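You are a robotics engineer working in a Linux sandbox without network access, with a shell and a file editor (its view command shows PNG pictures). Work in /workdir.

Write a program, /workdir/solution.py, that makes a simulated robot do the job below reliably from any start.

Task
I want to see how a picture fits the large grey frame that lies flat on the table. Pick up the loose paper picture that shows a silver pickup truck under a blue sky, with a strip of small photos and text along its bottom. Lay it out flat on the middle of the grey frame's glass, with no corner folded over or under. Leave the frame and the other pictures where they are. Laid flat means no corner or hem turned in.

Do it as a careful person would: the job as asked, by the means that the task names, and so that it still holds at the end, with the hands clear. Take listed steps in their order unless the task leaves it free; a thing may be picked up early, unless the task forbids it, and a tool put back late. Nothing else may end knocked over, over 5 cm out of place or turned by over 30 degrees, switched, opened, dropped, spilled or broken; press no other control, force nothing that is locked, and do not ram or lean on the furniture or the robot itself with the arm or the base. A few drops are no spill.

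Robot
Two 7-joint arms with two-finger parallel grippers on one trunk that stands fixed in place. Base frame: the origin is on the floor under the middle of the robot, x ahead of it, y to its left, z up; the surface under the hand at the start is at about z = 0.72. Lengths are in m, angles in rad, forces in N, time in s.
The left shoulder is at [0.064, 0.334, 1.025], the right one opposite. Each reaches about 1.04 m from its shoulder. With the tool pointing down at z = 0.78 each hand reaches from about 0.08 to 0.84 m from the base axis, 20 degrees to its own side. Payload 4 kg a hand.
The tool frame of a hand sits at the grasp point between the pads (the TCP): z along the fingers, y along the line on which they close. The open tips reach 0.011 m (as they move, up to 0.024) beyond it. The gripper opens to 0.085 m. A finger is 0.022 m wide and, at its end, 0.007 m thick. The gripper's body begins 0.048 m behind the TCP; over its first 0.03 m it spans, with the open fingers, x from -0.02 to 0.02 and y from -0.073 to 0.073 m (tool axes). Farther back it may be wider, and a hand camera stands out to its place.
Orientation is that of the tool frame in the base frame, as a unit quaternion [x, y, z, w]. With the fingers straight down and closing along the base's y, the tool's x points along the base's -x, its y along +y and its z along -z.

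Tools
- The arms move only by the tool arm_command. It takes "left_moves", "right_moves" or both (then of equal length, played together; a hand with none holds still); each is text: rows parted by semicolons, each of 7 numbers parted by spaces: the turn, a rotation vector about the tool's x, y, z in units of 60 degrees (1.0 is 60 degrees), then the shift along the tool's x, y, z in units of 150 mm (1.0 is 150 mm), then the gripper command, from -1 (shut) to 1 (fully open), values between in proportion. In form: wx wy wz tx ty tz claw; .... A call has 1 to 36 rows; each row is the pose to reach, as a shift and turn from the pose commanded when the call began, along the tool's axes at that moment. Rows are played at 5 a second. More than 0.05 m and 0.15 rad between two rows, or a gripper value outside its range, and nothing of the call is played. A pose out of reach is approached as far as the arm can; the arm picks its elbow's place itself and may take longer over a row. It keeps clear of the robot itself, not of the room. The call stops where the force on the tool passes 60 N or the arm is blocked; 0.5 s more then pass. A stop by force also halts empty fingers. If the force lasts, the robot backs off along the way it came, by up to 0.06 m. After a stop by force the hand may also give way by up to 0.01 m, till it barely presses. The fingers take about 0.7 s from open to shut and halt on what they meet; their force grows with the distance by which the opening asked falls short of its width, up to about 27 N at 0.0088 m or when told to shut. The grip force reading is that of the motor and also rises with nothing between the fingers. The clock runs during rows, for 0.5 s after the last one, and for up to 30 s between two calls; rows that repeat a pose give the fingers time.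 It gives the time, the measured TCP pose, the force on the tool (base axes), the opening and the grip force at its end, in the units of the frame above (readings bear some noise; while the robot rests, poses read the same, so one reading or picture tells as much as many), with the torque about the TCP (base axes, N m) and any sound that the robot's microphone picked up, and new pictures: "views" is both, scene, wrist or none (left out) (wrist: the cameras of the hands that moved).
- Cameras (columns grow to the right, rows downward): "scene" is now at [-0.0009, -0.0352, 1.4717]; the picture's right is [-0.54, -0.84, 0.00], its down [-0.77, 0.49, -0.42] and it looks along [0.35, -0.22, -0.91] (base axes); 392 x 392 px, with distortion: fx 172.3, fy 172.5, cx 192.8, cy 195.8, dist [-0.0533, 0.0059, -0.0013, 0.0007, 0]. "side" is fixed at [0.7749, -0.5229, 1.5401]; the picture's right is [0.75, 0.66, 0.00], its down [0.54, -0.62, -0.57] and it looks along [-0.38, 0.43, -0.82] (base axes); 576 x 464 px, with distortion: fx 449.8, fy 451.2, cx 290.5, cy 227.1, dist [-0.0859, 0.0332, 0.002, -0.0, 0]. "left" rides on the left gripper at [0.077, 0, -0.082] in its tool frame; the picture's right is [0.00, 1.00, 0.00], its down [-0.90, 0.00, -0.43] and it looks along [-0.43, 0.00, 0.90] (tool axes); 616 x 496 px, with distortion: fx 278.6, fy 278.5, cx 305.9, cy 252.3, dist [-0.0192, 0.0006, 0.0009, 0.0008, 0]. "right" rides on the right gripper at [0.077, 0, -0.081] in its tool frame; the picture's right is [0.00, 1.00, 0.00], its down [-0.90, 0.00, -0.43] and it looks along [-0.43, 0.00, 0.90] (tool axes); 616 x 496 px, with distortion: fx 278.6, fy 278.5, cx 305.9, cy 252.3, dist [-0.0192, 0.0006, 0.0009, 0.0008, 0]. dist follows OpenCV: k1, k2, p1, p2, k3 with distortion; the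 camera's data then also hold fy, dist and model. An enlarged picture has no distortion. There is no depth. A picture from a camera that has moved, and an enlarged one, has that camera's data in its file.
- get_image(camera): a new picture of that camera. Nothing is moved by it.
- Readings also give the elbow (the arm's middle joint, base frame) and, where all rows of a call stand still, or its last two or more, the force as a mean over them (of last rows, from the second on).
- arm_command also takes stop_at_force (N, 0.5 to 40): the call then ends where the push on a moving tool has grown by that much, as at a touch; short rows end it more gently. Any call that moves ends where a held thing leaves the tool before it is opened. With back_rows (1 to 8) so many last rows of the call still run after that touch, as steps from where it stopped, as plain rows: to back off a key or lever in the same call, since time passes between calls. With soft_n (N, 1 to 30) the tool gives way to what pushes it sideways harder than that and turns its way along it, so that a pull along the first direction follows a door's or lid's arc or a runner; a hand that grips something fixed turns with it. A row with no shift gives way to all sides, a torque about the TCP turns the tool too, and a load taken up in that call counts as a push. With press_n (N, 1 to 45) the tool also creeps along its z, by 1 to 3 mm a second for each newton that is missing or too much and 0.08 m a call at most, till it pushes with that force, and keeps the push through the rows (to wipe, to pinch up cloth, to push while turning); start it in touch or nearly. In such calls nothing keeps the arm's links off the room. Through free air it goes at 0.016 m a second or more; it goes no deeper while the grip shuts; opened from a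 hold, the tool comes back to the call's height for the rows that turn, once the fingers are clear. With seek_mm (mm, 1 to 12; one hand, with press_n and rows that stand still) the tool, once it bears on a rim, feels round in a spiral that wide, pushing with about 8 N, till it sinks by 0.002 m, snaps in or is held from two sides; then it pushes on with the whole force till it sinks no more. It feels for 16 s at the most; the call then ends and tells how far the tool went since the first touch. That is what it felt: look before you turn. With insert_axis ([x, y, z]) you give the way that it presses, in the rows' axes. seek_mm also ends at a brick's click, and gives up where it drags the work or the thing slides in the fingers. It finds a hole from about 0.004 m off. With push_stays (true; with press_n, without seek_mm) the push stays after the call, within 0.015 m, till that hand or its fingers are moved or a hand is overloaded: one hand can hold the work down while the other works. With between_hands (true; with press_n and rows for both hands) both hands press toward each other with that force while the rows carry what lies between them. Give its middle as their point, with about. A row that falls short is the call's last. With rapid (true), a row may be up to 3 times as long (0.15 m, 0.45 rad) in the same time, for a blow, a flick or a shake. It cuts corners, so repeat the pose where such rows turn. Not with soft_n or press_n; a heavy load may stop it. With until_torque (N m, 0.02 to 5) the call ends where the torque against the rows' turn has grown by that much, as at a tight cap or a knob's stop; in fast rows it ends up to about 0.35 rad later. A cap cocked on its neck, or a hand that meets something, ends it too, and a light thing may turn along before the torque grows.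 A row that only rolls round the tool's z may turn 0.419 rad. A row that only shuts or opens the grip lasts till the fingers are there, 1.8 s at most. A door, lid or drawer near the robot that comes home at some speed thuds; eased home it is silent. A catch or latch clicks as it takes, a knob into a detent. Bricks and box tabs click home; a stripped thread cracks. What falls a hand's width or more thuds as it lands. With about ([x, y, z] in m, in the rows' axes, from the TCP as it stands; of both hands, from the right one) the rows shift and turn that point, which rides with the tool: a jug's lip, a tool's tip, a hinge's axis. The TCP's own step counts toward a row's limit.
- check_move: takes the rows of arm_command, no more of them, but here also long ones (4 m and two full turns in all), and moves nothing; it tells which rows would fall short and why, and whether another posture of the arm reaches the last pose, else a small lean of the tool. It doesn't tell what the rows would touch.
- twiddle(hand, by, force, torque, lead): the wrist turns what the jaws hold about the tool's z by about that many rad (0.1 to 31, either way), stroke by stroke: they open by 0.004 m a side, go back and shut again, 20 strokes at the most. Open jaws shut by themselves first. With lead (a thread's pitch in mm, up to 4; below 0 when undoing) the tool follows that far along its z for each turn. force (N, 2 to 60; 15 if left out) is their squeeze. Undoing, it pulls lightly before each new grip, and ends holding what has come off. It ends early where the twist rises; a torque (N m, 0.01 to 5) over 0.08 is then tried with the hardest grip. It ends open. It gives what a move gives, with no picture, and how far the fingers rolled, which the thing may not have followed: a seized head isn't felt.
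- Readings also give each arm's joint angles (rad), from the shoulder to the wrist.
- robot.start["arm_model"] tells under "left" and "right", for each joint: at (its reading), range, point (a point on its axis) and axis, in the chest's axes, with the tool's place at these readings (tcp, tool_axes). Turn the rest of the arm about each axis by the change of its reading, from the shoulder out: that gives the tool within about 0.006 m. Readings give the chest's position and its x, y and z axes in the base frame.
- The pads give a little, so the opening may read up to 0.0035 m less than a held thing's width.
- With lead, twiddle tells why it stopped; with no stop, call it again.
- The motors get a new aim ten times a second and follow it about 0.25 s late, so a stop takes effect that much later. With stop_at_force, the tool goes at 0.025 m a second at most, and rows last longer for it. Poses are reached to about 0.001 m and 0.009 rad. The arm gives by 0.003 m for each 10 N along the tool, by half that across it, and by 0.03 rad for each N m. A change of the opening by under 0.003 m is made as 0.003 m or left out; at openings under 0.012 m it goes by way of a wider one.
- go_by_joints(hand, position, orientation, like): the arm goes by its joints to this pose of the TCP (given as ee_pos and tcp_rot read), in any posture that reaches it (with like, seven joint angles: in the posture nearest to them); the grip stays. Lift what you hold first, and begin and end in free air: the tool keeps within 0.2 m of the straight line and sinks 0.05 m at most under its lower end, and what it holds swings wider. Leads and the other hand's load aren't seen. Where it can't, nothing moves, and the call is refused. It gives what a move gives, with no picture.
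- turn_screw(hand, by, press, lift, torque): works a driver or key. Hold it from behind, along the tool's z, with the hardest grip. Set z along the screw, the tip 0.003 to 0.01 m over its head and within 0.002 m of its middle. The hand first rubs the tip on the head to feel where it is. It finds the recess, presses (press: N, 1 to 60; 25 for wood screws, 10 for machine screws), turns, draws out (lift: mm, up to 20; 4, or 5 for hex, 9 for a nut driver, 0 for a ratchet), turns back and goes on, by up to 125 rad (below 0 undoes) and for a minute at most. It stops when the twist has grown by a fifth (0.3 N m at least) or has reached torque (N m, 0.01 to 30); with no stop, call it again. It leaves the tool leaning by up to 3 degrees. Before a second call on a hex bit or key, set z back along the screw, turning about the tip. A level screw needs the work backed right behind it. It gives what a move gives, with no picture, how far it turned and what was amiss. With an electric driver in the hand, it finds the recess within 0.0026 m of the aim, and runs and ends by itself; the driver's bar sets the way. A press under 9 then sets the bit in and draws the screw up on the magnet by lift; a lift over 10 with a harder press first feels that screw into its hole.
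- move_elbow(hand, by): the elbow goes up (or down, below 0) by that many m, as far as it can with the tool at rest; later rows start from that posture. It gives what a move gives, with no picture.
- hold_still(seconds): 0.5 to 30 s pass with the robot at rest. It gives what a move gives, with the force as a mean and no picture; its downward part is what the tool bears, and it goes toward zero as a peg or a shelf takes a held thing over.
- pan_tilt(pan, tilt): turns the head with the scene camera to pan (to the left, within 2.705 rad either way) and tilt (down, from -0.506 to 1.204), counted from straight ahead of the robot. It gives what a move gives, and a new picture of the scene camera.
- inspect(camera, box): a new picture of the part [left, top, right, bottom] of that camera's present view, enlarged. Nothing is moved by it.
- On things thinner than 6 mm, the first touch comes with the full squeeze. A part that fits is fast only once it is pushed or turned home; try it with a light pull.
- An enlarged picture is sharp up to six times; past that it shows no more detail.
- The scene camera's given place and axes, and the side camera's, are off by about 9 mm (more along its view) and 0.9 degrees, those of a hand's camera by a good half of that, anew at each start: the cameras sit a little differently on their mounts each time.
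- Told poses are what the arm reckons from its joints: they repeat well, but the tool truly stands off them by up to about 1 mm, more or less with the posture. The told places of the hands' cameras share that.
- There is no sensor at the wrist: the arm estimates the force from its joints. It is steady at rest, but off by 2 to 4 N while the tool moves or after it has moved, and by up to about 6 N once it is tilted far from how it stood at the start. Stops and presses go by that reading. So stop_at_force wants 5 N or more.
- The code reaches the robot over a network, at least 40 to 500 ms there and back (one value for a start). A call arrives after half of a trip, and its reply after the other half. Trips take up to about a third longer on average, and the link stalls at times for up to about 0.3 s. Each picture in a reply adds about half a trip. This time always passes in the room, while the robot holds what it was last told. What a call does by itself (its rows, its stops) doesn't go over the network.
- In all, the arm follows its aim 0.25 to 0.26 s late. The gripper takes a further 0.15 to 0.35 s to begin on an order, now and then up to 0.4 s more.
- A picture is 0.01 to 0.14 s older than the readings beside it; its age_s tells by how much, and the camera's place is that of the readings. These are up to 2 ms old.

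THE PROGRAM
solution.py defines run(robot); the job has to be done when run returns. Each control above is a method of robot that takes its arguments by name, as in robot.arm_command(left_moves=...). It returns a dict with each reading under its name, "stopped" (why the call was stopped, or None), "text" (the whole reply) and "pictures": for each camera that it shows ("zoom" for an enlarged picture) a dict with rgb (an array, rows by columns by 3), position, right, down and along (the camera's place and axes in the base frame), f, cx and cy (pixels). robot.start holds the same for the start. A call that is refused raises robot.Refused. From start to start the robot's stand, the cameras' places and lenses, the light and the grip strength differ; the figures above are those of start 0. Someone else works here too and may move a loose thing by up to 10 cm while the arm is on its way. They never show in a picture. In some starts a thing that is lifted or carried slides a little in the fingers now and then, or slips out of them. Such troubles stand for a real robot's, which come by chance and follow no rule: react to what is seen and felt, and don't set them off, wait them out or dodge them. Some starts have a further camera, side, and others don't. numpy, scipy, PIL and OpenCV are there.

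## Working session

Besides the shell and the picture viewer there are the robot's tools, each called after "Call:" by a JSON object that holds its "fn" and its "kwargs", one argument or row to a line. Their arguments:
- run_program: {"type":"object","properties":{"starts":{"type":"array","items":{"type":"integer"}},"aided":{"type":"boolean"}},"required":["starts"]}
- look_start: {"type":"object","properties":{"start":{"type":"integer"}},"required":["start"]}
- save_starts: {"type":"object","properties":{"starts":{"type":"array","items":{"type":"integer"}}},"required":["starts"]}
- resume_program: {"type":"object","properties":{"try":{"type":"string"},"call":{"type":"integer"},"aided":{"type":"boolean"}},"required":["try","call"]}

Start 0 reads:
time: 0.0
left_ee_pos: [0.3756, -0.0181, 0.9931]
left_tcp_rot: [0.0, 1.0, 0.0, 0.0]
left_contact_force: [0.0, 0.0, 0.0]
left_moment: [0.0, 0.0, 0.0]
left_grip_width: 0.0853
left_gripper_force: 0.1
left_joint angles: [0.749, 0.433, -0.126, 1.484, 0.056, 1.23, 2.26]
left_elbow: [0.1922, 0.2139, 1.4071]
right_ee_pos: [0.482, -0.3975, 1.0085]
right_tcp_rot: [-0.002, 1.0, 0.0, 0.0]
right_contact_force: [0.0, 0.0, 0.0]
right_moment: [0.0, 0.0, 0.0]
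right_grip_width: 0.0853
right_gripper_force: 0.0
right_joint angles: [0.674, 0.583, 1.36, 1.627, -0.578, 1.407, -2.388]
right_elbow: [0.2519, -0.19, 1.373]
chest position: [0.0001, 0.0001, 1.0246]
chest axes: [[1.0, -0.0002, 0.0], [0.0002, 1.0, 0.0], [0.0, 0.0, 1.0]]
head pan, tilt: [-0.569, 1.143]
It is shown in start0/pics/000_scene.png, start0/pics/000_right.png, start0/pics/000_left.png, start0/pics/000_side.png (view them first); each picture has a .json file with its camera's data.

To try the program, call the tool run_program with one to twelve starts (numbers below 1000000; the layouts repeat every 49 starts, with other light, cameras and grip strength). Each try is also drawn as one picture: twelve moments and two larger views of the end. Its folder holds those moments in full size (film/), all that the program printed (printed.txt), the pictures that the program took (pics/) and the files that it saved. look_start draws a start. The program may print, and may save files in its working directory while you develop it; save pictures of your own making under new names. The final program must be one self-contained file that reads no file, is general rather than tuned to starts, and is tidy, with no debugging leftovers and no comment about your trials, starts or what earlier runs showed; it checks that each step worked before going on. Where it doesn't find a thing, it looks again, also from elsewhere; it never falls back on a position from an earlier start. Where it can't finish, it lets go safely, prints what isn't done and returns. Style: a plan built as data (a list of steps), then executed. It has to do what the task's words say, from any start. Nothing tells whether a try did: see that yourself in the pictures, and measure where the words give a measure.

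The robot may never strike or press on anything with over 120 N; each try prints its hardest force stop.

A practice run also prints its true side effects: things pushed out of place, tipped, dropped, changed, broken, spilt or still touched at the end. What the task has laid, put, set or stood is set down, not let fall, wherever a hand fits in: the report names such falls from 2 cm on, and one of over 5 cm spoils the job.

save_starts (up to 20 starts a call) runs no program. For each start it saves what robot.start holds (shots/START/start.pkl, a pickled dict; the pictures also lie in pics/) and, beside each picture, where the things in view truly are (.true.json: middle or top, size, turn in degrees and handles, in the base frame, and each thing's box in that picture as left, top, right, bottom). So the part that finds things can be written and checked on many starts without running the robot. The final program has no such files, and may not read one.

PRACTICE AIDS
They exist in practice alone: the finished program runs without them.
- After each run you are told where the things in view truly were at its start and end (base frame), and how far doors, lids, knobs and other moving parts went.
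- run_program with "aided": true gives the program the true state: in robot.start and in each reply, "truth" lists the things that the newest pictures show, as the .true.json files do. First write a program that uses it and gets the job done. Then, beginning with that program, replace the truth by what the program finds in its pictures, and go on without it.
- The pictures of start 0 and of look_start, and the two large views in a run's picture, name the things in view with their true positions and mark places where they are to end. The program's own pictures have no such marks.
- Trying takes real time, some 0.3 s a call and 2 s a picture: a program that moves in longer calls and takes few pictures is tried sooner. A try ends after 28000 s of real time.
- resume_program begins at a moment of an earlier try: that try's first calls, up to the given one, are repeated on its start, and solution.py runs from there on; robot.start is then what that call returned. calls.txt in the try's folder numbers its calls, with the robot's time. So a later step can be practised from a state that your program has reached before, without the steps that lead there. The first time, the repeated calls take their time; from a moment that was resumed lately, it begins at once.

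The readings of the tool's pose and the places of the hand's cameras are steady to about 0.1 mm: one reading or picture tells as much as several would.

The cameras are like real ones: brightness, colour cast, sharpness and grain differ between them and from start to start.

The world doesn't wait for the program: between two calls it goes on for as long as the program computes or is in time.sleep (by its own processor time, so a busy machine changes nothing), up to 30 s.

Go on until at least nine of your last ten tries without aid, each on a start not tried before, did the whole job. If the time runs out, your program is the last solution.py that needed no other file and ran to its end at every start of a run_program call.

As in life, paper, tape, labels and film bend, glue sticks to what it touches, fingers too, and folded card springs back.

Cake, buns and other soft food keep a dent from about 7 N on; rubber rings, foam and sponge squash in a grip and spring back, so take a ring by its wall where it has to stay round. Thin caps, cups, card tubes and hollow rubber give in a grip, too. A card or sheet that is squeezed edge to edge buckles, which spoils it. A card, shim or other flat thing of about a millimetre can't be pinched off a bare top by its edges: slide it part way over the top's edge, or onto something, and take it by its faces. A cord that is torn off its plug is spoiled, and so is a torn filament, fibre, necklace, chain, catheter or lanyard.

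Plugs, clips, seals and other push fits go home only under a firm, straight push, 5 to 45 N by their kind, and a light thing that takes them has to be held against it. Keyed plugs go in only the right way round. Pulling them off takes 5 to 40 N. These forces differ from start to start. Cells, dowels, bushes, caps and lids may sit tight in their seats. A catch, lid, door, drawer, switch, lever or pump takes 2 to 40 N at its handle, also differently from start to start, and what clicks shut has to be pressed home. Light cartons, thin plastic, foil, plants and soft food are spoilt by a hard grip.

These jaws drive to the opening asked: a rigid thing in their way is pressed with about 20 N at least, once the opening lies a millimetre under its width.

```bash
cd /workdir; ls -laR . | head -50; cat start0/pics/*.json; nproc; python3 -c "import cv2, numpy, scipy; print(cv2.__version__, numpy.__version__, scipy.__version__)"; pip list 2>/dev/null
```

```text
.:
total 16
drwxr-xr-x  4 agent agent 4096 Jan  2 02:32 .
drwxr-xr-x 22 root  root  4096 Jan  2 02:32 ..
drwxr-xr-x  2 agent agent 4096 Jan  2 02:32 pics
drwxr-xr-x  3 agent agent 4096 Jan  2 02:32 start0

./pics:
total 8
drwxr-xr-x 2 agent agent 4096 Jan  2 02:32 .
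drwxr-xr-x 4 agent agent 4096 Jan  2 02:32 ..

./start0:
total 12
drwxr-xr-x 3 agent agent 4096 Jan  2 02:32 .
drwxr-xr-x 4 agent agent 4096 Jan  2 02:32 ..
drwxr-xr-x 2 agent agent 4096 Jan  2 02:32 pics

./start0/pics:
total 1432
drwxr-xr-x 2 agent agent   4096 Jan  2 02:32 .
drwxr-xr-x 3 agent agent   4096 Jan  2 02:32 ..
-rw-r--r-- 1 agent agent    273 Jan  1  1970 000_left.json
-rw-r--r-- 1 agent agent 435739 Jan  1  1970 000_left.png
-rw-r--r-- 1 agent agent    274 Jan  1  1970 000_right.json
-rw-r--r-- 1 agent agent 390808 Jan  1  1970 000_right.png
-rw-r--r-- 1 agent agent    277 Jan  1  1970 000_scene.json
-rw-r--r-- 1 agent agent 255396 Jan  1  1970 000_scene.png
-rw-r--r-- 1 agent agent    272 Jan  1  1970 000_side.json
-rw-r--r-- 1 agent agent 348221 Jan  1  1970 000_side.png
{"position": [0.298, -0.0184, 1.0749], "right": [0.0003, 1.0, 0.0006], "down": [0.9023, -0.0005, 0.4312], "along": [0.4312, 0.0003, -0.9023], "f": 278.6, "cx": 305.9, "cy": 252.3, "fy": 278.5, "dist": [-0.0192, 0.0006, 0.0009, 0.0008, 0], "model": "radial", "age_s": 0.048}{"position": [0.4037, -0.3977, 1.0904], "right": [-0.0021, 1.0, -0.0003], "down": [0.9018, 0.002, 0.4322], "along": [0.4322, 0.0007, -0.9018], "f": 278.6, "cx": 305.9, "cy": 252.3, "fy": 278.5, "dist": [-0.0192, 0.0006, 0.0009, 0.0008, 0], "model": "radial", "age_s": 0.038}{"position": [-0.0009, -0.0352, 1.4717], "right": [-0.5393, -0.8421, 0.0], "down": [-0.766, 0.4906, -0.4153], "along": [0.3497, -0.224, -0.9097], "f": 172.3, "cx": 192.8, "cy": 195.8, "fy": 172.5, "dist": [-0.0533, 0.0059, -0.0013, 0.0007, 0], "model": "radial", "age_s": 0.03}{"position": [0.7749, -0.5229, 1.5401], "right": [0.7508, 0.6605, 0.0], "down": [0.5418, -0.6158, -0.572], "along": [-0.3778, 0.4295, -0.8202], "f": 449.8, "cx": 290.5, "cy": 227.1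, "fy": 451.2, "dist": [-0.0859, 0.0332, 0.002, -0.0, 0], "model": "radial", "age_s": 0.074}2
4.12.0 2.3.5 1.16.1
```

View /workdir/start0/pics/000_scene.png

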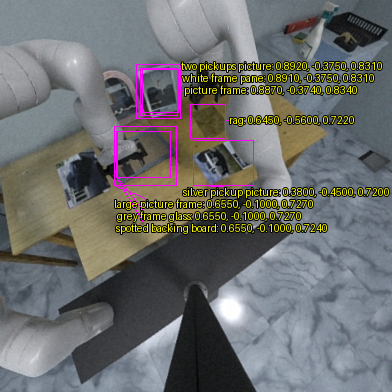

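View /workdir/start0/pics/000_right.png

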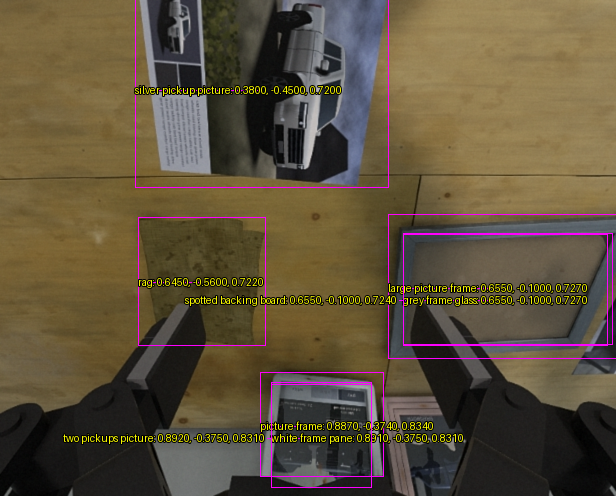

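View /workdir/start0/pics/000_left.png

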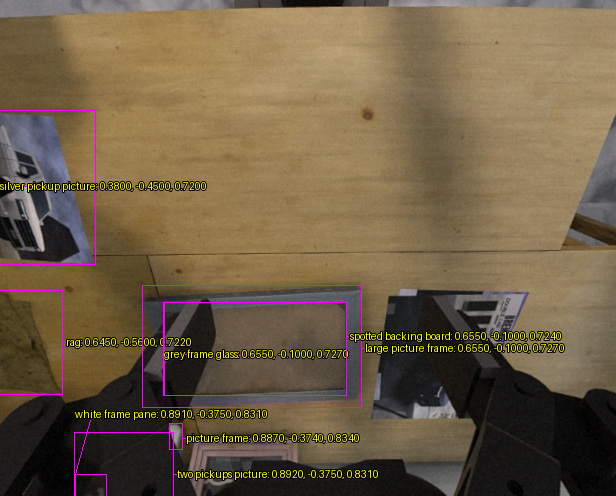

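View /workdir/start0/pics/000_side.png

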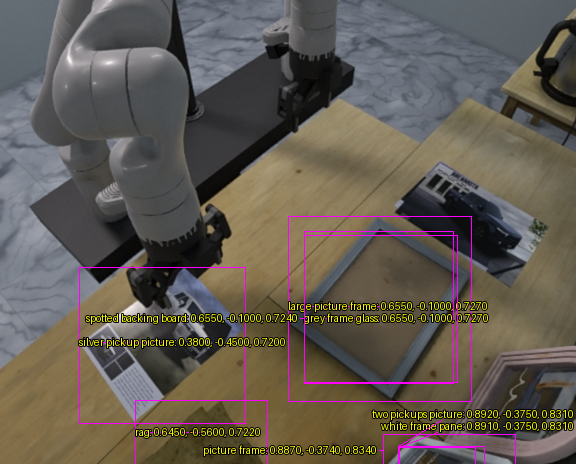

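Call:
{"fn": "save_starts", "kwargs": {
  "starts": [0,1,2,3,4,5,6,7,8,9,10,11,12,13,14,15,16,17,18,19]
}}

```text
shots/0: start.pkl, pics/000_scene.true.json, pics/000_right.true.json, pics/000_left.true.json, pics/000_side.true.json
shots/1: start.pkl, pics/000_scene.true.json, pics/000_right.true.json, pics/000_left.true.json, pics/000_side.true.json
shots/2: start.pkl, pics/000_scene.true.json, pics/000_right.true.json, pics/000_left.true.json, pics/000_side.true.json
shots/3: start.pkl, pics/000_scene.true.json, pics/000_right.true.json, pics/000_left.true.json, pics/000_side.true.json
shots/4: start.pkl, pics/000_scene.true.json, pics/000_right.true.json, pics/000_left.true.json, pics/000_side.true.json
shots/5: start.pkl, pics/000_scene.true.json, pics/000_right.true.json, pics/000_left.true.json, pics/000_side.true.json
shots/6: start.pkl, pics/000_scene.true.json, pics/000_right.true.json, pics/000_left.true.json, pics/000_side.true.json
shots/7: start.pkl, pics/000_scene.true.json, pics/000_right.true.json, pics/000_left.true.json, pics/000_side.true.json
shots/8: start.pkl, pics/000_scene.true.json, pics/000_right.true.json, pics/000_left.true.json, pics/000_side.true.json
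shots/9: start.pkl, pics/000_scene.true.json, pics/000_right.true.json, pics/000_left.true.json, pics/000_side.true.json
shots/10: start.pkl, pics/000_scene.true.json, pics/000_right.true.json, pics/000_left.true.json, pics/000_side.true.json
shots/11: start.pkl, pics/000_scene.true.json, pics/000_right.true.json, pics/000_left.true.json, pics/000_side.true.json
shots/12: start.pkl, pics/000_scene.true.json, pics/000_right.true.json, pics/000_left.true.json, pics/000_side.true.json
shots/13: start.pkl, pics/000_scene.true.json, pics/000_right.true.json, pics/000_left.true.json, pics/000_side.true.json
shots/14: start.pkl, pics/000_scene.true.json, pics/000_right.true.json, pics/000_left.true.json, pics/000_side.true.json
shots/15: start.pkl, pics/000_scene.true.json, pics/000_right.true.json, pics/000_left.true.json, pics/000_side.true.json
shots/16: start.pkl, pics/000_scene.true.json, pics/000_right.true.json, pics/000_left.true.json, pics/000_side.true.json
shots/17: start.pkl, pics/000_scene.true.json, pics/000_right.true.json, pics/000_left.true.json, pics/000_side.true.json
shots/18: start.pkl, pics/000_scene.true.json, pics/000_right.true.json, pics/000_left.true.json, pics/000_side.true.json
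shots/19: start.pkl, pics/000_scene.true.json, pics/000_right.true.json, pics/000_left.true.json, pics/000_side.true.json
```

Call:
{"fn": "look_start", "kwargs": {
  "start": 1
}}

```text
time: 0.0
left_ee_pos: [0.376, 0.009, 0.9796]
left_tcp_rot: [0.0, 1.0, 0.0, 0.0]
left_contact_force: [0.0, 0.0, 0.0]
left_moment: [0.0, 0.0, 0.0]
left_grip_width: 0.0851
left_gripper_force: 0.1
left_joint angles: [0.74, 0.398, -0.072, 1.581, 0.03, 1.164, 2.323]
left_elbow: [0.1838, 0.2241, 1.413]
right_ee_pos: [0.5514, -0.512, 0.9688]
right_tcp_rot: [0.0, 1.0, 0.0, 0.0]
right_contact_force: [0.0, 0.0, 0.0]
right_moment: [0.0, 0.0, 0.0]
right_grip_width: 0.0851
right_gripper_force: 0.1
right_joint angles: [0.01, 0.618, 0.649, 1.349, -0.372, 1.297, -2.492]
right_elbow: [0.307, -0.3337, 1.366]
chest position: [-0.0, -0.0001, 1.0248]
chest axes: [[1.0, 0.0, 0.0], [0.0, 1.0, 0.0], [0.0, 0.0, 1.0]]
head pan, tilt: [-0.415, 1.011]
pictures: runs/002_start1/pics/000_scene.png, runs/002_start1/pics/000_right.png, runs/002_start1/pics/000_left.png, runs/002_start1/pics/000_side.png
```

Call:
{"fn": "save_starts", "kwargs": {
  "starts": [20,21,22,23,24,25,26,27,28,29,30,31,32,33,34,35,36,37,38,39]
}}

```text
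shots/20: start.pkl, pics/000_scene.true.json, pics/000_right.true.json, pics/000_left.true.json, pics/000_side.true.json
shots/21: start.pkl, pics/000_scene.true.json, pics/000_right.true.json, pics/000_left.true.json, pics/000_side.true.json
shots/22: start.pkl, pics/000_scene.true.json, pics/000_right.true.json, pics/000_left.true.json, pics/000_side.true.json
shots/23: start.pkl, pics/000_scene.true.json, pics/000_right.true.json, pics/000_left.true.json, pics/000_side.true.json
shots/24: start.pkl, pics/000_scene.true.json, pics/000_right.true.json, pics/000_left.true.json, pics/000_side.true.json
shots/25: start.pkl, pics/000_scene.true.json, pics/000_right.true.json, pics/000_left.true.json, pics/000_side.true.json
shots/26: start.pkl, pics/000_scene.true.json, pics/000_right.true.json, pics/000_left.true.json, pics/000_side.true.json
shots/27: start.pkl, pics/000_scene.true.json, pics/000_right.true.json, pics/000_left.true.json, pics/000_side.true.json
shots/28: start.pkl, pics/000_scene.true.json, pics/000_right.true.json, pics/000_left.true.json, pics/000_side.true.json
shots/29: start.pkl, pics/000_scene.true.json, pics/000_right.true.json, pics/000_left.true.json, pics/000_side.true.json
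shots/30: start.pkl, pics/000_scene.true.json, pics/000_right.true.json, pics/000_left.true.json, pics/000_side.true.json
shots/31: start.pkl, pics/000_scene.true.json, pics/000_right.true.json, pics/000_left.true.json, pics/000_side.true.json
shots/32: start.pkl, pics/000_scene.true.json, pics/000_right.true.json, pics/000_left.true.json, pics/000_side.true.json
shots/33: start.pkl, pics/000_scene.true.json, pics/000_right.true.json, pics/000_left.true.json, pics/000_side.true.json
shots/34: start.pkl, pics/000_scene.true.json, pics/000_right.true.json, pics/000_left.true.json, pics/000_side.true.json
shots/35: start.pkl, pics/000_scene.true.json, pics/000_right.true.json, pics/000_left.true.json, pics/000_side.true.json
shots/36: start.pkl, pics/000_scene.true.json, pics/000_right.true.json, pics/000_left.true.json, pics/000_side.true.json
shots/37: start.pkl, pics/000_scene.true.json, pics/000_right.true.json, pics/000_left.true.json, pics/000_side.true.json
shots/38: start.pkl, pics/000_scene.true.json, pics/000_right.true.json, pics/000_left.true.json, pics/000_side.true.json
shots/39: start.pkl, pics/000_scene.true.json, pics/000_right.true.json, pics/000_left.true.json, pics/000_side.true.json
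```

```bash
cd /workdir; cat shots/0/pics/000_side.true.json; echo; cat shots/0/pics/000_scene.true.json; echo; ls shots/0 shots/0/pics; python3 -c "
import pickle
s=pickle.load(open('shots/0/start.pkl','rb'))
for k,v in s.items():
    if k=='pictures':
        for c,p in v.items(): print(c,{a:(b if a!='rgb' else b.shape) for a,b in p.items()})
    else: print(k,v)
"
```

```text
{"time_s": 0.0, "things": [{"name": "silver pickup picture", "centre": [0.38, -0.45, 0.72], "corners": [[0.488, -0.332, 0.72], [0.294, -0.315, 0.72], [0.272, -0.569, 0.72], [0.466, -0.586, 0.72]], "top_z": 0.721, "own_corners": [[0.272, -0.569, 0.72], [0.466, -0.586, 0.72], [0.488, -0.332, 0.72], [0.294, -0.315, 0.72]], "lies_open": 1.0, "box": [79, 267, 245, 423]}, {"name": "grey frame recess", "top": [0.655, -0.1, 0.728], "size": [0.301, 0.212], "yaw": 93.0}, {"name": "rag", "centre": [0.645, -0.56, 0.722], "corners": [[0.762, -0.49, 0.721], [0.554, -0.457, 0.721], [0.529, -0.628, 0.728], [0.751, -0.651, 0.727]], "top_z": 0.733, "own_corners": [[0.554, -0.457, 0.721], [0.535, -0.487, 0.723], [0.751, -0.496, 0.724], [0.762, -0.49, 0.721]], "lies_open": 0.5, "box": [135, 400, 267, 470]}, {"name": "large picture frame", "centre": [0.655, -0.1, 0.727], "size": [0.325, 0.236, 0.015], "yaw": 93.0, "tilt": 0, "foot_top_z": [0.72, 0.735], "box": [288, 216, 471, 401]}, {"name": "grey frame glass", "centre": [0.655, -0.1, 0.727], "size": [0.297, 0.209, 0.002], "yaw": 93.0, "tilt": 0, "foot_top_z": [0.726, 0.728], "box": [304, 231, 453, 383]}, {"name": "spotted backing board", "centre": [0.655, -0.1, 0.724], "size": [0.297, 0.208, 0.002], "yaw": 93.0, "tilt": 0, "foot_top_z": [0.723, 0.726], "box": [304, 235, 457, 382]}, {"name": "picture frame", "centre": [0.887, -0.374, 0.834], "size": [0.187, 0.24, 0.016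], "yaw": -99.0, "tilt": 67, "foot_top_z": [0.72, 0.947], "box": [383, 434, 515, 470]}, {"name": "white frame pane", "centre": [0.891, -0.375, 0.831], "size": [0.167, 0.22, 0.002], "yaw": -99.0, "tilt": 67, "foot_top_z": [0.729, 0.933], "box": [399, 447, 475, 469]}, {"name": "two pickups picture", "centre": [0.892, -0.375, 0.831], "corners": [[0.947, -0.299, 0.932], [0.862, -0.286, 0.73], [0.837, -0.451, 0.73], [0.922, -0.464, 0.932]], "top_z": 0.932, "own_corners": [[0.862, -0.286, 0.73], [0.837, -0.451, 0.73], [0.922, -0.464, 0.932], [0.947, -0.299, 0.932]], "lies_open": 0.41, "box": [398, 446, 484, 470]}]}
{"time_s": 0.0, "things": [{"name": "silver pickup picture", "centre": [0.38, -0.45, 0.72], "corners": [[0.488, -0.332, 0.72], [0.294, -0.315, 0.72], [0.272, -0.569, 0.72], [0.466, -0.586, 0.72]], "top_z": 0.721, "own_corners": [[0.272, -0.569, 0.72], [0.466, -0.586, 0.72], [0.488, -0.332, 0.72], [0.294, -0.315, 0.72]], "lies_open": 1.0, "box": [193, 140, 253, 185]}, {"name": "grey frame recess", "top": [0.655, -0.1, 0.728], "size": [0.301, 0.212], "yaw": 93.0}, {"name": "rag", "centre": [0.645, -0.56, 0.722], "corners": [[0.762, -0.49, 0.721], [0.554, -0.457, 0.721], [0.529, -0.628, 0.728], [0.751, -0.651, 0.727]], "top_z": 0.733, "own_corners": [[0.554, -0.457, 0.721], [0.535, -0.487, 0.723], [0.751, -0.496, 0.724], [0.762, -0.49, 0.721]], "lies_open": 0.5, "box": [190, 104, 225, 138]}, {"name": "large picture frame", "centre": [0.655, -0.1, 0.727], "size": [0.325, 0.236, 0.015], "yaw": 93.0, "tilt": 0, "foot_top_z": [0.72, 0.735], "box": [114, 126, 176, 185]}, {"name": "grey frame glass", "centre": [0.655, -0.1, 0.727], "size": [0.297, 0.209, 0.002], "yaw": 93.0, "tilt": 0, "foot_top_z": [0.726, 0.728], "box": [117, 131, 170, 177]}, {"name": "spotted backing board",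 "centre": [0.655, -0.1, 0.724], "size": [0.297, 0.208, 0.002], "yaw": 93.0, "tilt": 0, "foot_top_z": [0.723, 0.726], "box": [116, 131, 170, 177]}, {"name": "picture frame", "centre": [0.887, -0.374, 0.834], "size": [0.187, 0.24, 0.016], "yaw": -99.0, "tilt": 67, "foot_top_z": [0.72, 0.947], "box": [136, 64, 180, 118]}, {"name": "white frame pane", "centre": [0.891, -0.375, 0.831], "size": [0.167, 0.22, 0.002], "yaw": -99.0, "tilt": 67, "foot_top_z": [0.729, 0.933], "box": [142, 69, 178, 112]}, {"name": "two pickups picture", "centre": [0.892, -0.375, 0.831], "corners": [[0.947, -0.299, 0.932], [0.862, -0.286, 0.73], [0.837, -0.451, 0.73], [0.922, -0.464, 0.932]], "top_z": 0.932, "own_corners": [[0.862, -0.286, 0.73], [0.837, -0.451, 0.73], [0.922, -0.464, 0.932], [0.947, -0.299, 0.932]], "lies_open": 0.41, "box": [140, 68, 177, 115]}]}
shots/0:
pics
start.pkl

shots/0/pics:
000_left.json
000_left.png
000_left.true.json
000_right.json
000_right.png
000_right.true.json
000_scene.json
000_scene.png
000_scene.true.json
000_side.json
000_side.png
000_side.true.json
stopped None
text time: 0.0
left_ee_pos: [0.3756, -0.0181, 0.9931]
left_tcp_rot: [0.0, 1.0, 0.0, 0.0]
left_contact_force: [0.0, 0.0, 0.0]
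left_moment: [0.0, 0.0, 0.0]
left_grip_width: 0.0853
left_gripper_force: 0.1
left_joint angles: [0.749, 0.433, -0.126, 1.484, 0.056, 1.23, 2.26]
left_elbow: [0.1922, 0.2139, 1.4071]
right_ee_pos: [0.482, -0.3975, 1.0085]
right_tcp_rot: [-0.002, 1.0, 0.0, 0.0]
right_contact_force: [0.0, 0.0, 0.0]
right_moment: [0.0, 0.0, 0.0]
right_grip_width: 0.0853
right_gripper_force: 0.0
right_joint angles: [0.674, 0.583, 1.36, 1.627, -0.578, 1.407, -2.388]
right_elbow: [0.2519, -0.19, 1.373]
chest position: [0.0001, 0.0001, 1.0246]
chest axes: [[1.0, -0.0002, 0.0], [0.0002, 1.0, 0.0], [0.0, 0.0, 1.0]]
head pan, tilt: [-0.569, 1.143]
time 0.0
left_ee_pos [0.3756, -0.0181, 0.9931]
left_tcp_rot [0.0, 1.0, 0.0, 0.0]
left_contact_force [0.0, 0.0, 0.0]
left_moment [0.0, 0.0, 0.0]
left_grip_width 0.0853
left_gripper_force 0.1
left_joint angles [0.749, 0.433, -0.126, 1.484, 0.056, 1.23, 2.26]
left_elbow [0.1922, 0.2139, 1.4071]
right_ee_pos [0.482, -0.3975, 1.0085]
right_tcp_rot [-0.002, 1.0, 0.0, 0.0]
right_contact_force [0.0, 0.0, 0.0]
right_moment [0.0, 0.0, 0.0]
right_grip_width 0.0853
right_gripper_force 0.0
right_joint angles [0.674, 0.583, 1.36, 1.627, -0.578, 1.407, -2.388]
right_elbow [0.2519, -0.19, 1.373]
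chest position [0.0001, 0.0001, 1.0246]
chest axes [[1.0, -0.0002, 0.0], [0.0002, 1.0, 0.0], [0.0, 0.0, 1.0]]
head pan, tilt [-0.569, 1.143]
scene {'position': array([-9.0000e-04, -3.5200e-02,  1.4717e+00]), 'right': array([-0.5393, -0.8421,  0.    ]), 'down': array([-0.766 ,  0.4906, -0.4153]), 'along': array([ 0.3497, -0.224 , -0.9097]), 'f': 172.3, 'cx': 192.8, 'cy': 195.8, 'fy': 172.5, 'dist': array([-0.0533,  0.0059, -0.0013,  0.0007,  0.    ]), 'model': 'radial', 'age_s': 0.03, 'rgb': (392, 392, 3)}
right {'position': array([ 0.4037, -0.3977,  1.0904]), 'right': array([-2.1e-03,  1.0e+00, -3.0e-04]), 'down': array([0.9018, 0.002 , 0.4322]), 'along': array([ 4.322e-01,  7.000e-04, -9.018e-01]), 'f': 278.6, 'cx': 305.9, 'cy': 252.3, 'fy': 278.5, 'dist': array([-0.0192,  0.0006,  0.0009,  0.0008,  0.    ]), 'model': 'radial', 'age_s': 0.038, 'rgb': (496, 616, 3)}
left {'position': array([ 0.298 , -0.0184,  1.0749]), 'right': array([3.e-04, 1.e+00, 6.e-04]), 'down': array([ 9.023e-01, -5.000e-04,  4.312e-01]), 'along': array([ 4.312e-01,  3.000e-04, -9.023e-01]), 'f': 278.6, 'cx': 305.9, 'cy': 252.3, 'fy': 278.5, 'dist': array([-0.0192,  0.0006,  0.0009,  0.0008,  0.    ]), 'model': 'radial', 'age_s': 0.048, 'rgb': (496, 616, 3)}
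side {'position': array([ 0.7749, -0.5229,  1.5401]), 'right': array([0.7508, 0.6605, 0.    ]), 'down': array([ 0.5418, -0.6158, -0.572 ]), 'along': array([-0.3778,  0.4295, -0.8202]), 'f': 449.8, 'cx': 290.5, 'cy': 227.1, 'fy': 451.2, 'dist': array([-0.0859,  0.0332,  0.002 , -0.    ,  0.    ]), 'model': 'radial', 'age_s': 0.074, 'rgb': (464, 576, 3)}
arm_model {'left': {'at': [0.74875, 0.43214, -0.12514, 1.48266, 0.05515, 1.23063, 2.26055], 'range': [[-3.05433, 3.05433], [-2.19911, 2.19911], [-3.05433, 3.05433], [0.03491, 2.53073], [-3.05433, 3.05433], [-2.04204, 2.04204], [-3.05433, 3.05433]], 'point': [[0.06, 0.33, -0.1284], [0.0637, 0.3339, 0.0], [0.1325, 0.2786, 0.191], [0.1922, 0.2145, 0.3824], [0.3124, 0.0588, 0.3131], [0.3758, -0.0183, 0.2778], [0.3756, -0.0184, 0.1103]], 'axis': [[0.0, 0.0, -1.0], [0.6807, 0.7326, 0.0], [0.3068, -0.285, 0.9081], [0.7584, 0.6497, -0.0523], [0.5999, -0.7271, -0.334], [0.7713, 0.6365, -0.0003], [-0.0004, 0.0001, -1.0]], 'slides': [False, False, False, False, False, False, False], 'tcp': [0.3756, -0.0184, -0.0317], 'tool_axes': [[-1.0, -0.0001, 0.0004], [-0.0001, 1.0, 0.0001], [-0.0004, 0.0001, -1.0]]}, 'right': {'at': [0.67405, 0.58346, 1.35979, 1.62682, -0.57753, 1.40743, -2.38813], 'range': [[-3.05433, 3.05433], [-2.19911, 2.19911], [-3.05433, 3.05433], [0.03491, 2.53073], [-3.05433, 3.05433], [-2.04204, 2.04204], [-3.05433, 3.05433]], 'point': [[0.06, -0.33, -0.1284], [0.0634, -0.3342, 0.0], [0.1579, -0.2668, 0.1756], [0.2517, -0.1902, 0.3477], [0.4053, -0.3262, 0.3105], [0.4819, -0.3974, 0.2934], [0.4821, -0.3973, 0.1259]], 'axis': [[0.0, 0.0, 1.0], [-0.6242, 0.7813, 0.0], [-0.4304, -0.3439, -0.8346], [0.5068, 0.673, -0.5387], [-0.7217, 0.673, 0.1619], [0.682, 0.7313, 0.0], [-0.0006, 0.0006, 1.0]], 'slides': [False, False, False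, False, False, False, False], 'tcp': [0.4822, -0.3974, -0.0161], 'tool_axes': [[-1.0, -0.0029, -0.0006], [-0.0029, 1.0, -0.0006], [0.0006, -0.0006, -1.0]]}}
```

Call:
{"fn": "save_starts", "kwargs": {
  "starts": [40,41,42,43,44,45,46,47,48,49,50,51,98,99,100,147]
}}

```text
shots/40: start.pkl, pics/000_scene.true.json, pics/000_right.true.json, pics/000_left.true.json, pics/000_side.true.json
shots/41: start.pkl, pics/000_scene.true.json, pics/000_right.true.json, pics/000_left.true.json, pics/000_side.true.json
shots/42: start.pkl, pics/000_scene.true.json, pics/000_right.true.json, pics/000_left.true.json, pics/000_side.true.json
shots/43: start.pkl, pics/000_scene.true.json, pics/000_right.true.json, pics/000_left.true.json, pics/000_side.true.json
shots/44: start.pkl, pics/000_scene.true.json, pics/000_right.true.json, pics/000_left.true.json, pics/000_side.true.json
shots/45: start.pkl, pics/000_scene.true.json, pics/000_right.true.json, pics/000_left.true.json, pics/000_side.true.json
shots/46: start.pkl, pics/000_scene.true.json, pics/000_right.true.json, pics/000_left.true.json, pics/000_side.true.json
shots/47: start.pkl, pics/000_scene.true.json, pics/000_right.true.json, pics/000_left.true.json, pics/000_side.true.json
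shots/48: start.pkl, pics/000_scene.true.json, pics/000_right.true.json, pics/000_left.true.json, pics/000_side.true.json
shots/49: start.pkl, pics/000_scene.true.json, pics/000_right.true.json, pics/000_left.true.json, pics/000_side.true.json
shots/50: start.pkl, pics/000_scene.true.json, pics/000_right.true.json, pics/000_left.true.json, pics/000_side.true.json
shots/51: start.pkl, pics/000_scene.true.json, pics/000_right.true.json, pics/000_left.true.json, pics/000_side.true.json
shots/98: start.pkl, pics/000_scene.true.json, pics/000_right.true.json, pics/000_left.true.json, pics/000_side.true.json
shots/99: start.pkl, pics/000_scene.true.json, pics/000_right.true.json, pics/000_left.true.json, pics/000_side.true.json
shots/100: start.pkl, pics/000_scene.true.json, pics/000_right.true.json, pics/000_left.true.json, pics/000_side.true.json
shots/147: start.pkl, pics/000_scene.true.json, pics/000_right.true.json, pics/000_left.true.json, pics/000_side.true.json
```

```bash
cd /workdir; mkdir -p dev; cat > dev/summ.py <<'E'
import json,glob,os,pickle,numpy as np
for s in sorted(map(int,os.listdir('shots'))):
    T={}
    for f in glob.glob(f'shots/{s}/pics/*.true.json'):
        for t in json.load(open(f))['things']: T[t['name']]=t
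    st=pickle.load(open(f'shots/{s}/start.pkl','rb'))
    p=T.get('silver pickup picture'); fr=T.get('large picture frame')
    c=np.array(p['own_corners']); e1=c[1]-c[0]; e2=c[3]-c[0]
    print(s,'pic',p['centre'],'%.3f %.3f yaw %.0f'%(np.linalg.norm(e1),np.linalg.norm(e2),np.degrees(np.arctan2(e1[1],e1[0]))),'top',p['top_z'],'fr',fr['centre'],fr['size'],fr['yaw'],list(st['pictures']), [ (n,T[n].get('centre',T[n].get('top'))[:2]) for n in T if n not in('silver pickup picture','large picture frame','grey frame recess','grey frame glass','spotted backing board','white frame pane','two pickups picture')])
E
python3 dev/summ.py
```

```text
0 pic [0.38, -0.45, 0.72] 0.195 0.255 yaw -5 top 0.721 fr [0.655, -0.1, 0.727] [0.325, 0.236, 0.015] 93.0 ['scene', 'right', 'left', 'side'] [('rag', [0.645, -0.56]), ('picture frame', [0.887, -0.374])]
1 pic [0.43, -0.5, 0.72] 0.195 0.256 yaw -5 top 0.721 fr [0.705, -0.15, 0.727] [0.325, 0.236, 0.015] 93.0 ['scene', 'right', 'left', 'side'] [('rag', [0.695, -0.61]), ('picture frame', [0.937, -0.424])]
2 pic [0.38, -0.5, 0.72] 0.195 0.256 yaw -5 top 0.721 fr [0.655, -0.15, 0.727] [0.325, 0.236, 0.015] 93.0 ['scene', 'right', 'left', 'side'] [('rag', [0.645, -0.61]), ('picture frame', [0.887, -0.424]), ('purple brochure page', [0.685, 0.162]), ('black pickup picture', [0.696, 0.157])]
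3 pic [0.48, -0.45, 0.72] 0.195 0.255 yaw -5 top 0.721 fr [0.755, -0.1, 0.727] [0.325, 0.236, 0.015] 93.0 ['scene', 'right', 'left', 'side'] [('purple brochure page', [0.785, 0.212]), ('black pickup picture', [0.796, 0.207]), ('rag', [0.745, -0.56])]
4 pic [0.43, -0.4, 0.72] 0.195 0.255 yaw -5 top 0.721 fr [0.705, -0.05, 0.727] [0.325, 0.236, 0.015] 93.0 ['scene', 'right', 'left', 'side'] [('rag', [0.695, -0.51]), ('purple brochure page', [0.735, 0.262]), ('black pickup picture', [0.746, 0.257])]
5 pic [0.43, -0.45, 0.72] 0.195 0.255 yaw -5 top 0.721 fr [0.705, -0.1, 0.727] [0.325, 0.236, 0.015] 93.0 ['scene', 'right', 'left', 'side'] [('rag', [0.695, -0.56]), ('purple brochure page', [0.735, 0.212]), ('black pickup picture', [0.746, 0.207])]
6 pic [0.38, -0.45, 0.72] 0.195 0.256 yaw -5 top 0.721 fr [0.655, -0.1, 0.727] [0.325, 0.236, 0.015] 93.0 ['scene', 'right', 'left', 'side'] [('rag', [0.645, -0.56]), ('purple brochure page', [0.685, 0.212]), ('black pickup picture', [0.696, 0.207])]
7 pic [0.43, -0.5, 0.72] 0.195 0.256 yaw -5 top 0.721 fr [0.705, -0.15, 0.727] [0.325, 0.236, 0.015] 93.0 ['scene', 'right', 'left', 'side'] [('rag', [0.695, -0.61]), ('picture frame', [0.937, -0.424])]
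8 pic [0.38, -0.5, 0.72] 0.195 0.255 yaw -5 top 0.721 fr [0.655, -0.15, 0.727] [0.325, 0.236, 0.015] 93.0 ['scene', 'right', 'left', 'side'] [('rag', [0.645, -0.61])]Traceback (most recent call last):
  File "/workdir/dev/summ.py", line 9, in <module>
    print(s,'pic',p['centre'],'%.3f %.3f yaw %.0f'%(np.linalg.norm(e1),np.linalg.norm(e2),np.degrees(np.arctan2(e1[1],e1[0]))),'top',p['top_z'],'fr',fr['centre'],fr['size'],fr['yaw'],list(st['pictures']), [ (n,T[n].get('centre',T[n].get('top'))[:2]) for n in T if n not in('silver pickup picture','large picture frame','grey frame recess','grey frame glass','spotted backing board','white frame pane','two pickups picture')])
                                                                                                                                                     ~~^^^^^^^^^^
TypeError: 'NoneType' object is not subscriptable
```

```bash
cd /workdir; cat > dev/summ.py <<'E'
import json,glob,os,pickle,numpy as np
for s in sorted(map(int,os.listdir('shots'))):
    T={}
    for f in glob.glob(f'shots/{s}/pics/*.true.json'):
        for t in json.load(open(f))['things']: T[t['name']]=t
    st=pickle.load(open(f'shots/{s}/start.pkl','rb'))
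    p=T.get('silver pickup picture'); fr=T.get('large picture frame')
    o=f'{s} '
    if p:
        c=np.array(p['own_corners']); e1=c[1]-c[0]; e2=c[3]-c[0]
        o+=f"pic {p['centre']} %.3f %.3f yaw %.0f"%(np.linalg.norm(e1),np.linalg.norm(e2),np.degrees(np.arctan2(e1[1],e1[0])))
    if fr: o+=f" fr {fr['centre']} {fr['size']} {fr['yaw']}"
    print(o,len(st['pictures']), 'R',st['right_ee_pos'], [ (n[:6],T[n].get('centre',T[n].get('top'))[:2]) for n in T if n not in('silver pickup picture','large picture frame','grey frame recess','grey frame glass','spotted backing board','white frame pane','two pickups picture','rag','picture frame','purple brochure page','black pickup picture')])
E
python3 dev/summ.py
python3 - <<'E'
import cv2,numpy as np
for name,cam,sc in (('side','side',0.66),('scene','scene',1),('right','right',0.62)):
    ims=[]
    for s in range(0,20):
        im=cv2.imread(f'/workdir/shots/{s}/pics/000_{cam}.png')
        im=cv2.resize(im,(390,330)); cv2.putText(im,str(s),(5,25),0,0.8,(0,255,255),2); ims.append(im)
    cv2.imwrite(f'/workdir/dev/m_{name}.png',np.vstack([np.hstack(ims[i:i+5]) for i in range(0,20,5)]))
E
```

```text
0 pic [0.38, -0.45, 0.72] 0.195 0.255 yaw -5 fr [0.655, -0.1, 0.727] [0.325, 0.236, 0.015] 93.0 4 R [0.482, -0.3975, 1.0085] []
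1 pic [0.43, -0.5, 0.72] 0.195 0.256 yaw -5 fr [0.705, -0.15, 0.727] [0.325, 0.236, 0.015] 93.0 4 R [0.5514, -0.512, 0.9688] []
2 pic [0.38, -0.5, 0.72] 0.195 0.256 yaw -5 fr [0.655, -0.15, 0.727] [0.325, 0.236, 0.015] 93.0 4 R [0.5116, -0.5222, 0.9975] []
3 pic [0.48, -0.45, 0.72] 0.195 0.255 yaw -5 fr [0.755, -0.1, 0.727] [0.325, 0.236, 0.015] 93.0 4 R [0.4886, -0.4481, 1.0445] []
4 pic [0.43, -0.4, 0.72] 0.195 0.255 yaw -5 fr [0.705, -0.05, 0.727] [0.325, 0.236, 0.015] 93.0 4 R [0.531, -0.3663, 1.037] []
5 pic [0.43, -0.45, 0.72] 0.195 0.255 yaw -5 fr [0.705, -0.1, 0.727] [0.325, 0.236, 0.015] 93.0 4 R [0.5246, -0.4746, 1.0011] []
6 pic [0.38, -0.45, 0.72] 0.195 0.256 yaw -5 fr [0.655, -0.1, 0.727] [0.325, 0.236, 0.015] 93.0 4 R [0.4959, -0.4886, 1.0678] []
7 pic [0.43, -0.5, 0.72] 0.195 0.256 yaw -5 fr [0.705, -0.15, 0.727] [0.325, 0.236, 0.015] 93.0 4 R [0.5379, -0.5261, 0.9699] []
8 pic [0.38, -0.5, 0.72] 0.195 0.255 yaw -5 fr [0.655, -0.15, 0.727] [0.325, 0.236, 0.015] 93.0 4 R [0.4558, -0.5995, 1.0241] []
9 pic [0.48, -0.45, 0.72] 0.195 0.255 yaw -5 4 R [0.4947, -0.4525, 1.0236] []
10 pic [0.43, -0.4, 0.72] 0.195 0.255 yaw -5 fr [0.705, -0.05, 0.727] [0.325, 0.236, 0.015] 93.0 4 R [0.5093, -0.3654, 0.9851] []
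11 pic [0.43, -0.45, 0.72] 0.195 0.255 yaw -5 fr [0.705, -0.1, 0.727] [0.325, 0.236, 0.015] 93.0 4 R [0.5015, -0.4132, 1.037] []
12 pic [0.38, -0.45, 0.72] 0.195 0.256 yaw -5 fr [0.655, -0.1, 0.727] [0.325, 0.236, 0.015] 93.0 4 R [0.4942, -0.5673, 0.9969] []
13 pic [0.43, -0.5, 0.72] 0.195 0.255 yaw -5 4 R [0.5624, -0.5343, 0.9857] []
14 pic [0.38, -0.5, 0.72] 0.195 0.255 yaw -5 fr [0.655, -0.15, 0.727] [0.325, 0.236, 0.015] 93.0 4 R [0.3863, -0.4956, 0.9613] []
15 pic [0.48, -0.45, 0.72] 0.195 0.255 yaw -5 4 R [0.5237, -0.4029, 0.9762] []
16 pic [0.43, -0.4, 0.72] 0.195 0.255 yaw -5 fr [0.705, -0.05, 0.727] [0.325, 0.236, 0.015] 93.0 4 R [0.5247, -0.3926, 0.9933] []
17 pic [0.43, -0.45, 0.72] 0.195 0.256 yaw -5 fr [0.705, -0.1, 0.727] [0.325, 0.236, 0.015] 93.0 4 R [0.4605, -0.4258, 1.0366] []
18 pic [0.38, -0.45, 0.72] 0.195 0.255 yaw -5 fr [0.655, -0.1, 0.727] [0.325, 0.236, 0.015] 93.0 4 R [0.5044, -0.5586, 1.0142] []
19 pic [0.43, -0.5, 0.72] 0.195 0.256 yaw -5 4 R [0.5206, -0.5433, 0.9645] []
20 pic [0.38, -0.5, 0.72] 0.195 0.255 yaw -5 fr [0.655, -0.15, 0.727] [0.325, 0.236, 0.015] 93.0 4 R [0.539, -0.5042, 0.9766] []
21 pic [0.48, -0.45, 0.72] 0.195 0.256 yaw -5 4 R [0.4832, -0.3994, 1.0507] []
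22 pic [0.43, -0.4, 0.72] 0.195 0.255 yaw -5 4 R [0.4439, -0.3128, 1.06] []
23 pic [0.43, -0.45, 0.72] 0.195 0.256 yaw -5 4 R [0.534, -0.5623, 1.0236] []
24 pic [0.38, -0.45, 0.72] 0.195 0.255 yaw -5 fr [0.655, -0.1, 0.727] [0.325, 0.236, 0.015] 93.0 4 R [0.4588, -0.4319, 1.0395] []
25 pic [0.43, -0.5, 0.72] 0.195 0.256 yaw -5 4 R [0.4916, -0.5695, 0.9929] []
26 pic [0.38, -0.5, 0.72] 0.195 0.255 yaw -5 fr [0.655, -0.15, 0.727] [0.325, 0.236, 0.015] 93.0 4 R [0.4589, -0.5725, 1.0679] []
27 pic [0.48, -0.45, 0.72] 0.195 0.255 yaw -5 fr [0.755, -0.1, 0.727] [0.325, 0.236, 0.015] 93.0 4 R [0.4283, -0.3917, 1.0624] []
28 pic [0.43, -0.4, 0.72] 0.195 0.255 yaw -5 fr [0.705, -0.05, 0.727] [0.325, 0.236, 0.015] 93.0 4 R [0.5092, -0.3622, 1.0104] []
29 pic [0.43, -0.45, 0.72] 0.195 0.255 yaw -5 4 R [0.4976, -0.4672, 0.973] []
30 pic [0.38, -0.5, 0.72] 0.195 0.255 yaw -5 fr [0.655, -0.15, 0.727] [0.325, 0.236, 0.015] 93.0 4 R [0.406, -0.442, 1.0487] []
31 pic [0.48, -0.45, 0.72] 0.195 0.255 yaw -5 fr [0.755, -0.1, 0.727] [0.325, 0.236, 0.015] 93.0 4 R [0.5424, -0.4692, 1.0289] []
32 pic [0.43, -0.4, 0.72] 0.195 0.255 yaw -5 fr [0.705, -0.05, 0.727] [0.325, 0.236, 0.015] 93.0 4 R [0.5383, -0.4062, 1.0019] []
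33 pic [0.43, -0.45, 0.72] 0.195 0.256 yaw -5 fr [0.705, -0.1, 0.727] [0.325, 0.236, 0.015] 93.0 4 R [0.517, -0.5469, 0.9638] []
34 pic [0.48, -0.45, 0.72] 0.195 0.255 yaw -5 fr [0.755, -0.1, 0.727] [0.325, 0.236, 0.015] 93.0 4 R [0.5497, -0.5182, 1.0177] []
35 pic [0.43, -0.4, 0.72] 0.195 0.255 yaw -5 fr [0.705, -0.05, 0.727] [0.325, 0.236, 0.015] 93.0 4 R [0.5185, -0.3526, 1.0027] []
36 pic [0.43, -0.45, 0.72] 0.195 0.255 yaw -5 fr [0.705, -0.1, 0.727] [0.325, 0.236, 0.015] 93.0 4 R [0.4283, -0.4743, 1.068] []
37 pic [0.48, -0.45, 0.72] 0.195 0.255 yaw -5 fr [0.755, -0.1, 0.727] [0.325, 0.236, 0.015] 93.0 4 R [0.563, -0.482, 0.9627] []
38 pic [0.43, -0.4, 0.72] 0.195 0.255 yaw -5 4 R [0.533, -0.4287, 0.9578] []
39 pic [0.43, -0.45, 0.72] 0.195 0.256 yaw -5 4 R [0.467, -0.4182, 1.0559] []
40 pic [0.48, -0.45, 0.72] 0.195 0.255 yaw -5 fr [0.755, -0.1, 0.727] [0.325, 0.236, 0.015] 93.0 4 R [0.4863, -0.4245, 1.0661] []
41 pic [0.43, -0.4, 0.72] 0.195 0.255 yaw -5 4 R [0.48, -0.4364, 1.0648] []
42 pic [0.43, -0.45, 0.72] 0.195 0.255 yaw -5 4 R [0.4705, -0.5098, 1.0383] []
43 pic [0.43, -0.45, 0.72] 0.195 0.255 yaw -5 fr [0.705, -0.1, 0.727] [0.325, 0.236, 0.015] 93.0 4 R [0.5192, -0.4661, 1.0581] []
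44 pic [0.43, -0.45, 0.72] 0.195 0.255 yaw -5 fr [0.705, -0.1, 0.727] [0.325, 0.236, 0.015] 93.0 4 R [0.4619, -0.4237, 1.0241] []
45 pic [0.43, -0.45, 0.72] 0.195 0.256 yaw -5 4 R [0.487, -0.4937, 1.0364] []
46 pic [0.43, -0.45, 0.72] 0.195 0.255 yaw -5 fr [0.705, -0.1, 0.727] [0.325, 0.236, 0.015] 93.0 4 R [0.4584, -0.4617, 1.0679] []
47 pic [0.43, -0.45, 0.72] 0.195 0.255 yaw -5 4 R [0.5105, -0.4251, 1.0348] []
48 pic [0.43, -0.45, 0.72] 0.195 0.255 yaw -5 fr [0.705, -0.1, 0.727] [0.325, 0.236, 0.015] 93.0 4 R [0.4603, -0.3506, 1.0381] []
49 pic [0.38, -0.45, 0.72] 0.195 0.255 yaw -5 fr [0.655, -0.1, 0.727] [0.325, 0.236, 0.015] 93.0 4 R [0.5148, -0.5484, 0.9933] []
50 pic [0.43, -0.5, 0.72] 0.195 0.256 yaw -5 4 R [0.4973, -0.4864, 1.046] []
51 pic [0.38, -0.5, 0.72] 0.195 0.255 yaw -5 4 R [0.4219, -0.5066, 0.9662] []
98 pic [0.38, -0.45, 0.72] 0.195 0.255 yaw -5 fr [0.655, -0.1, 0.727] [0.325, 0.236, 0.015] 93.0 4 R [0.4816, -0.4021, 1.0263] []
99 pic [0.43, -0.5, 0.72] 0.195 0.255 yaw -5 fr [0.705, -0.15, 0.727] [0.325, 0.236, 0.015] 93.0 4 R [0.5049, -0.5579, 1.0191] []
100 pic [0.38, -0.5, 0.72] 0.195 0.255 yaw -5 fr [0.655, -0.15, 0.727] [0.325, 0.236, 0.015] 93.0 4 R [0.5013, -0.491, 1.0676] []
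147 pic [0.38, -0.45, 0.72] 0.195 0.256 yaw -5 fr [0.655, -0.1, 0.727] [0.325, 0.236, 0.015] 93.0 4 R [0.4776, -0.5427, 1.0599] []
```

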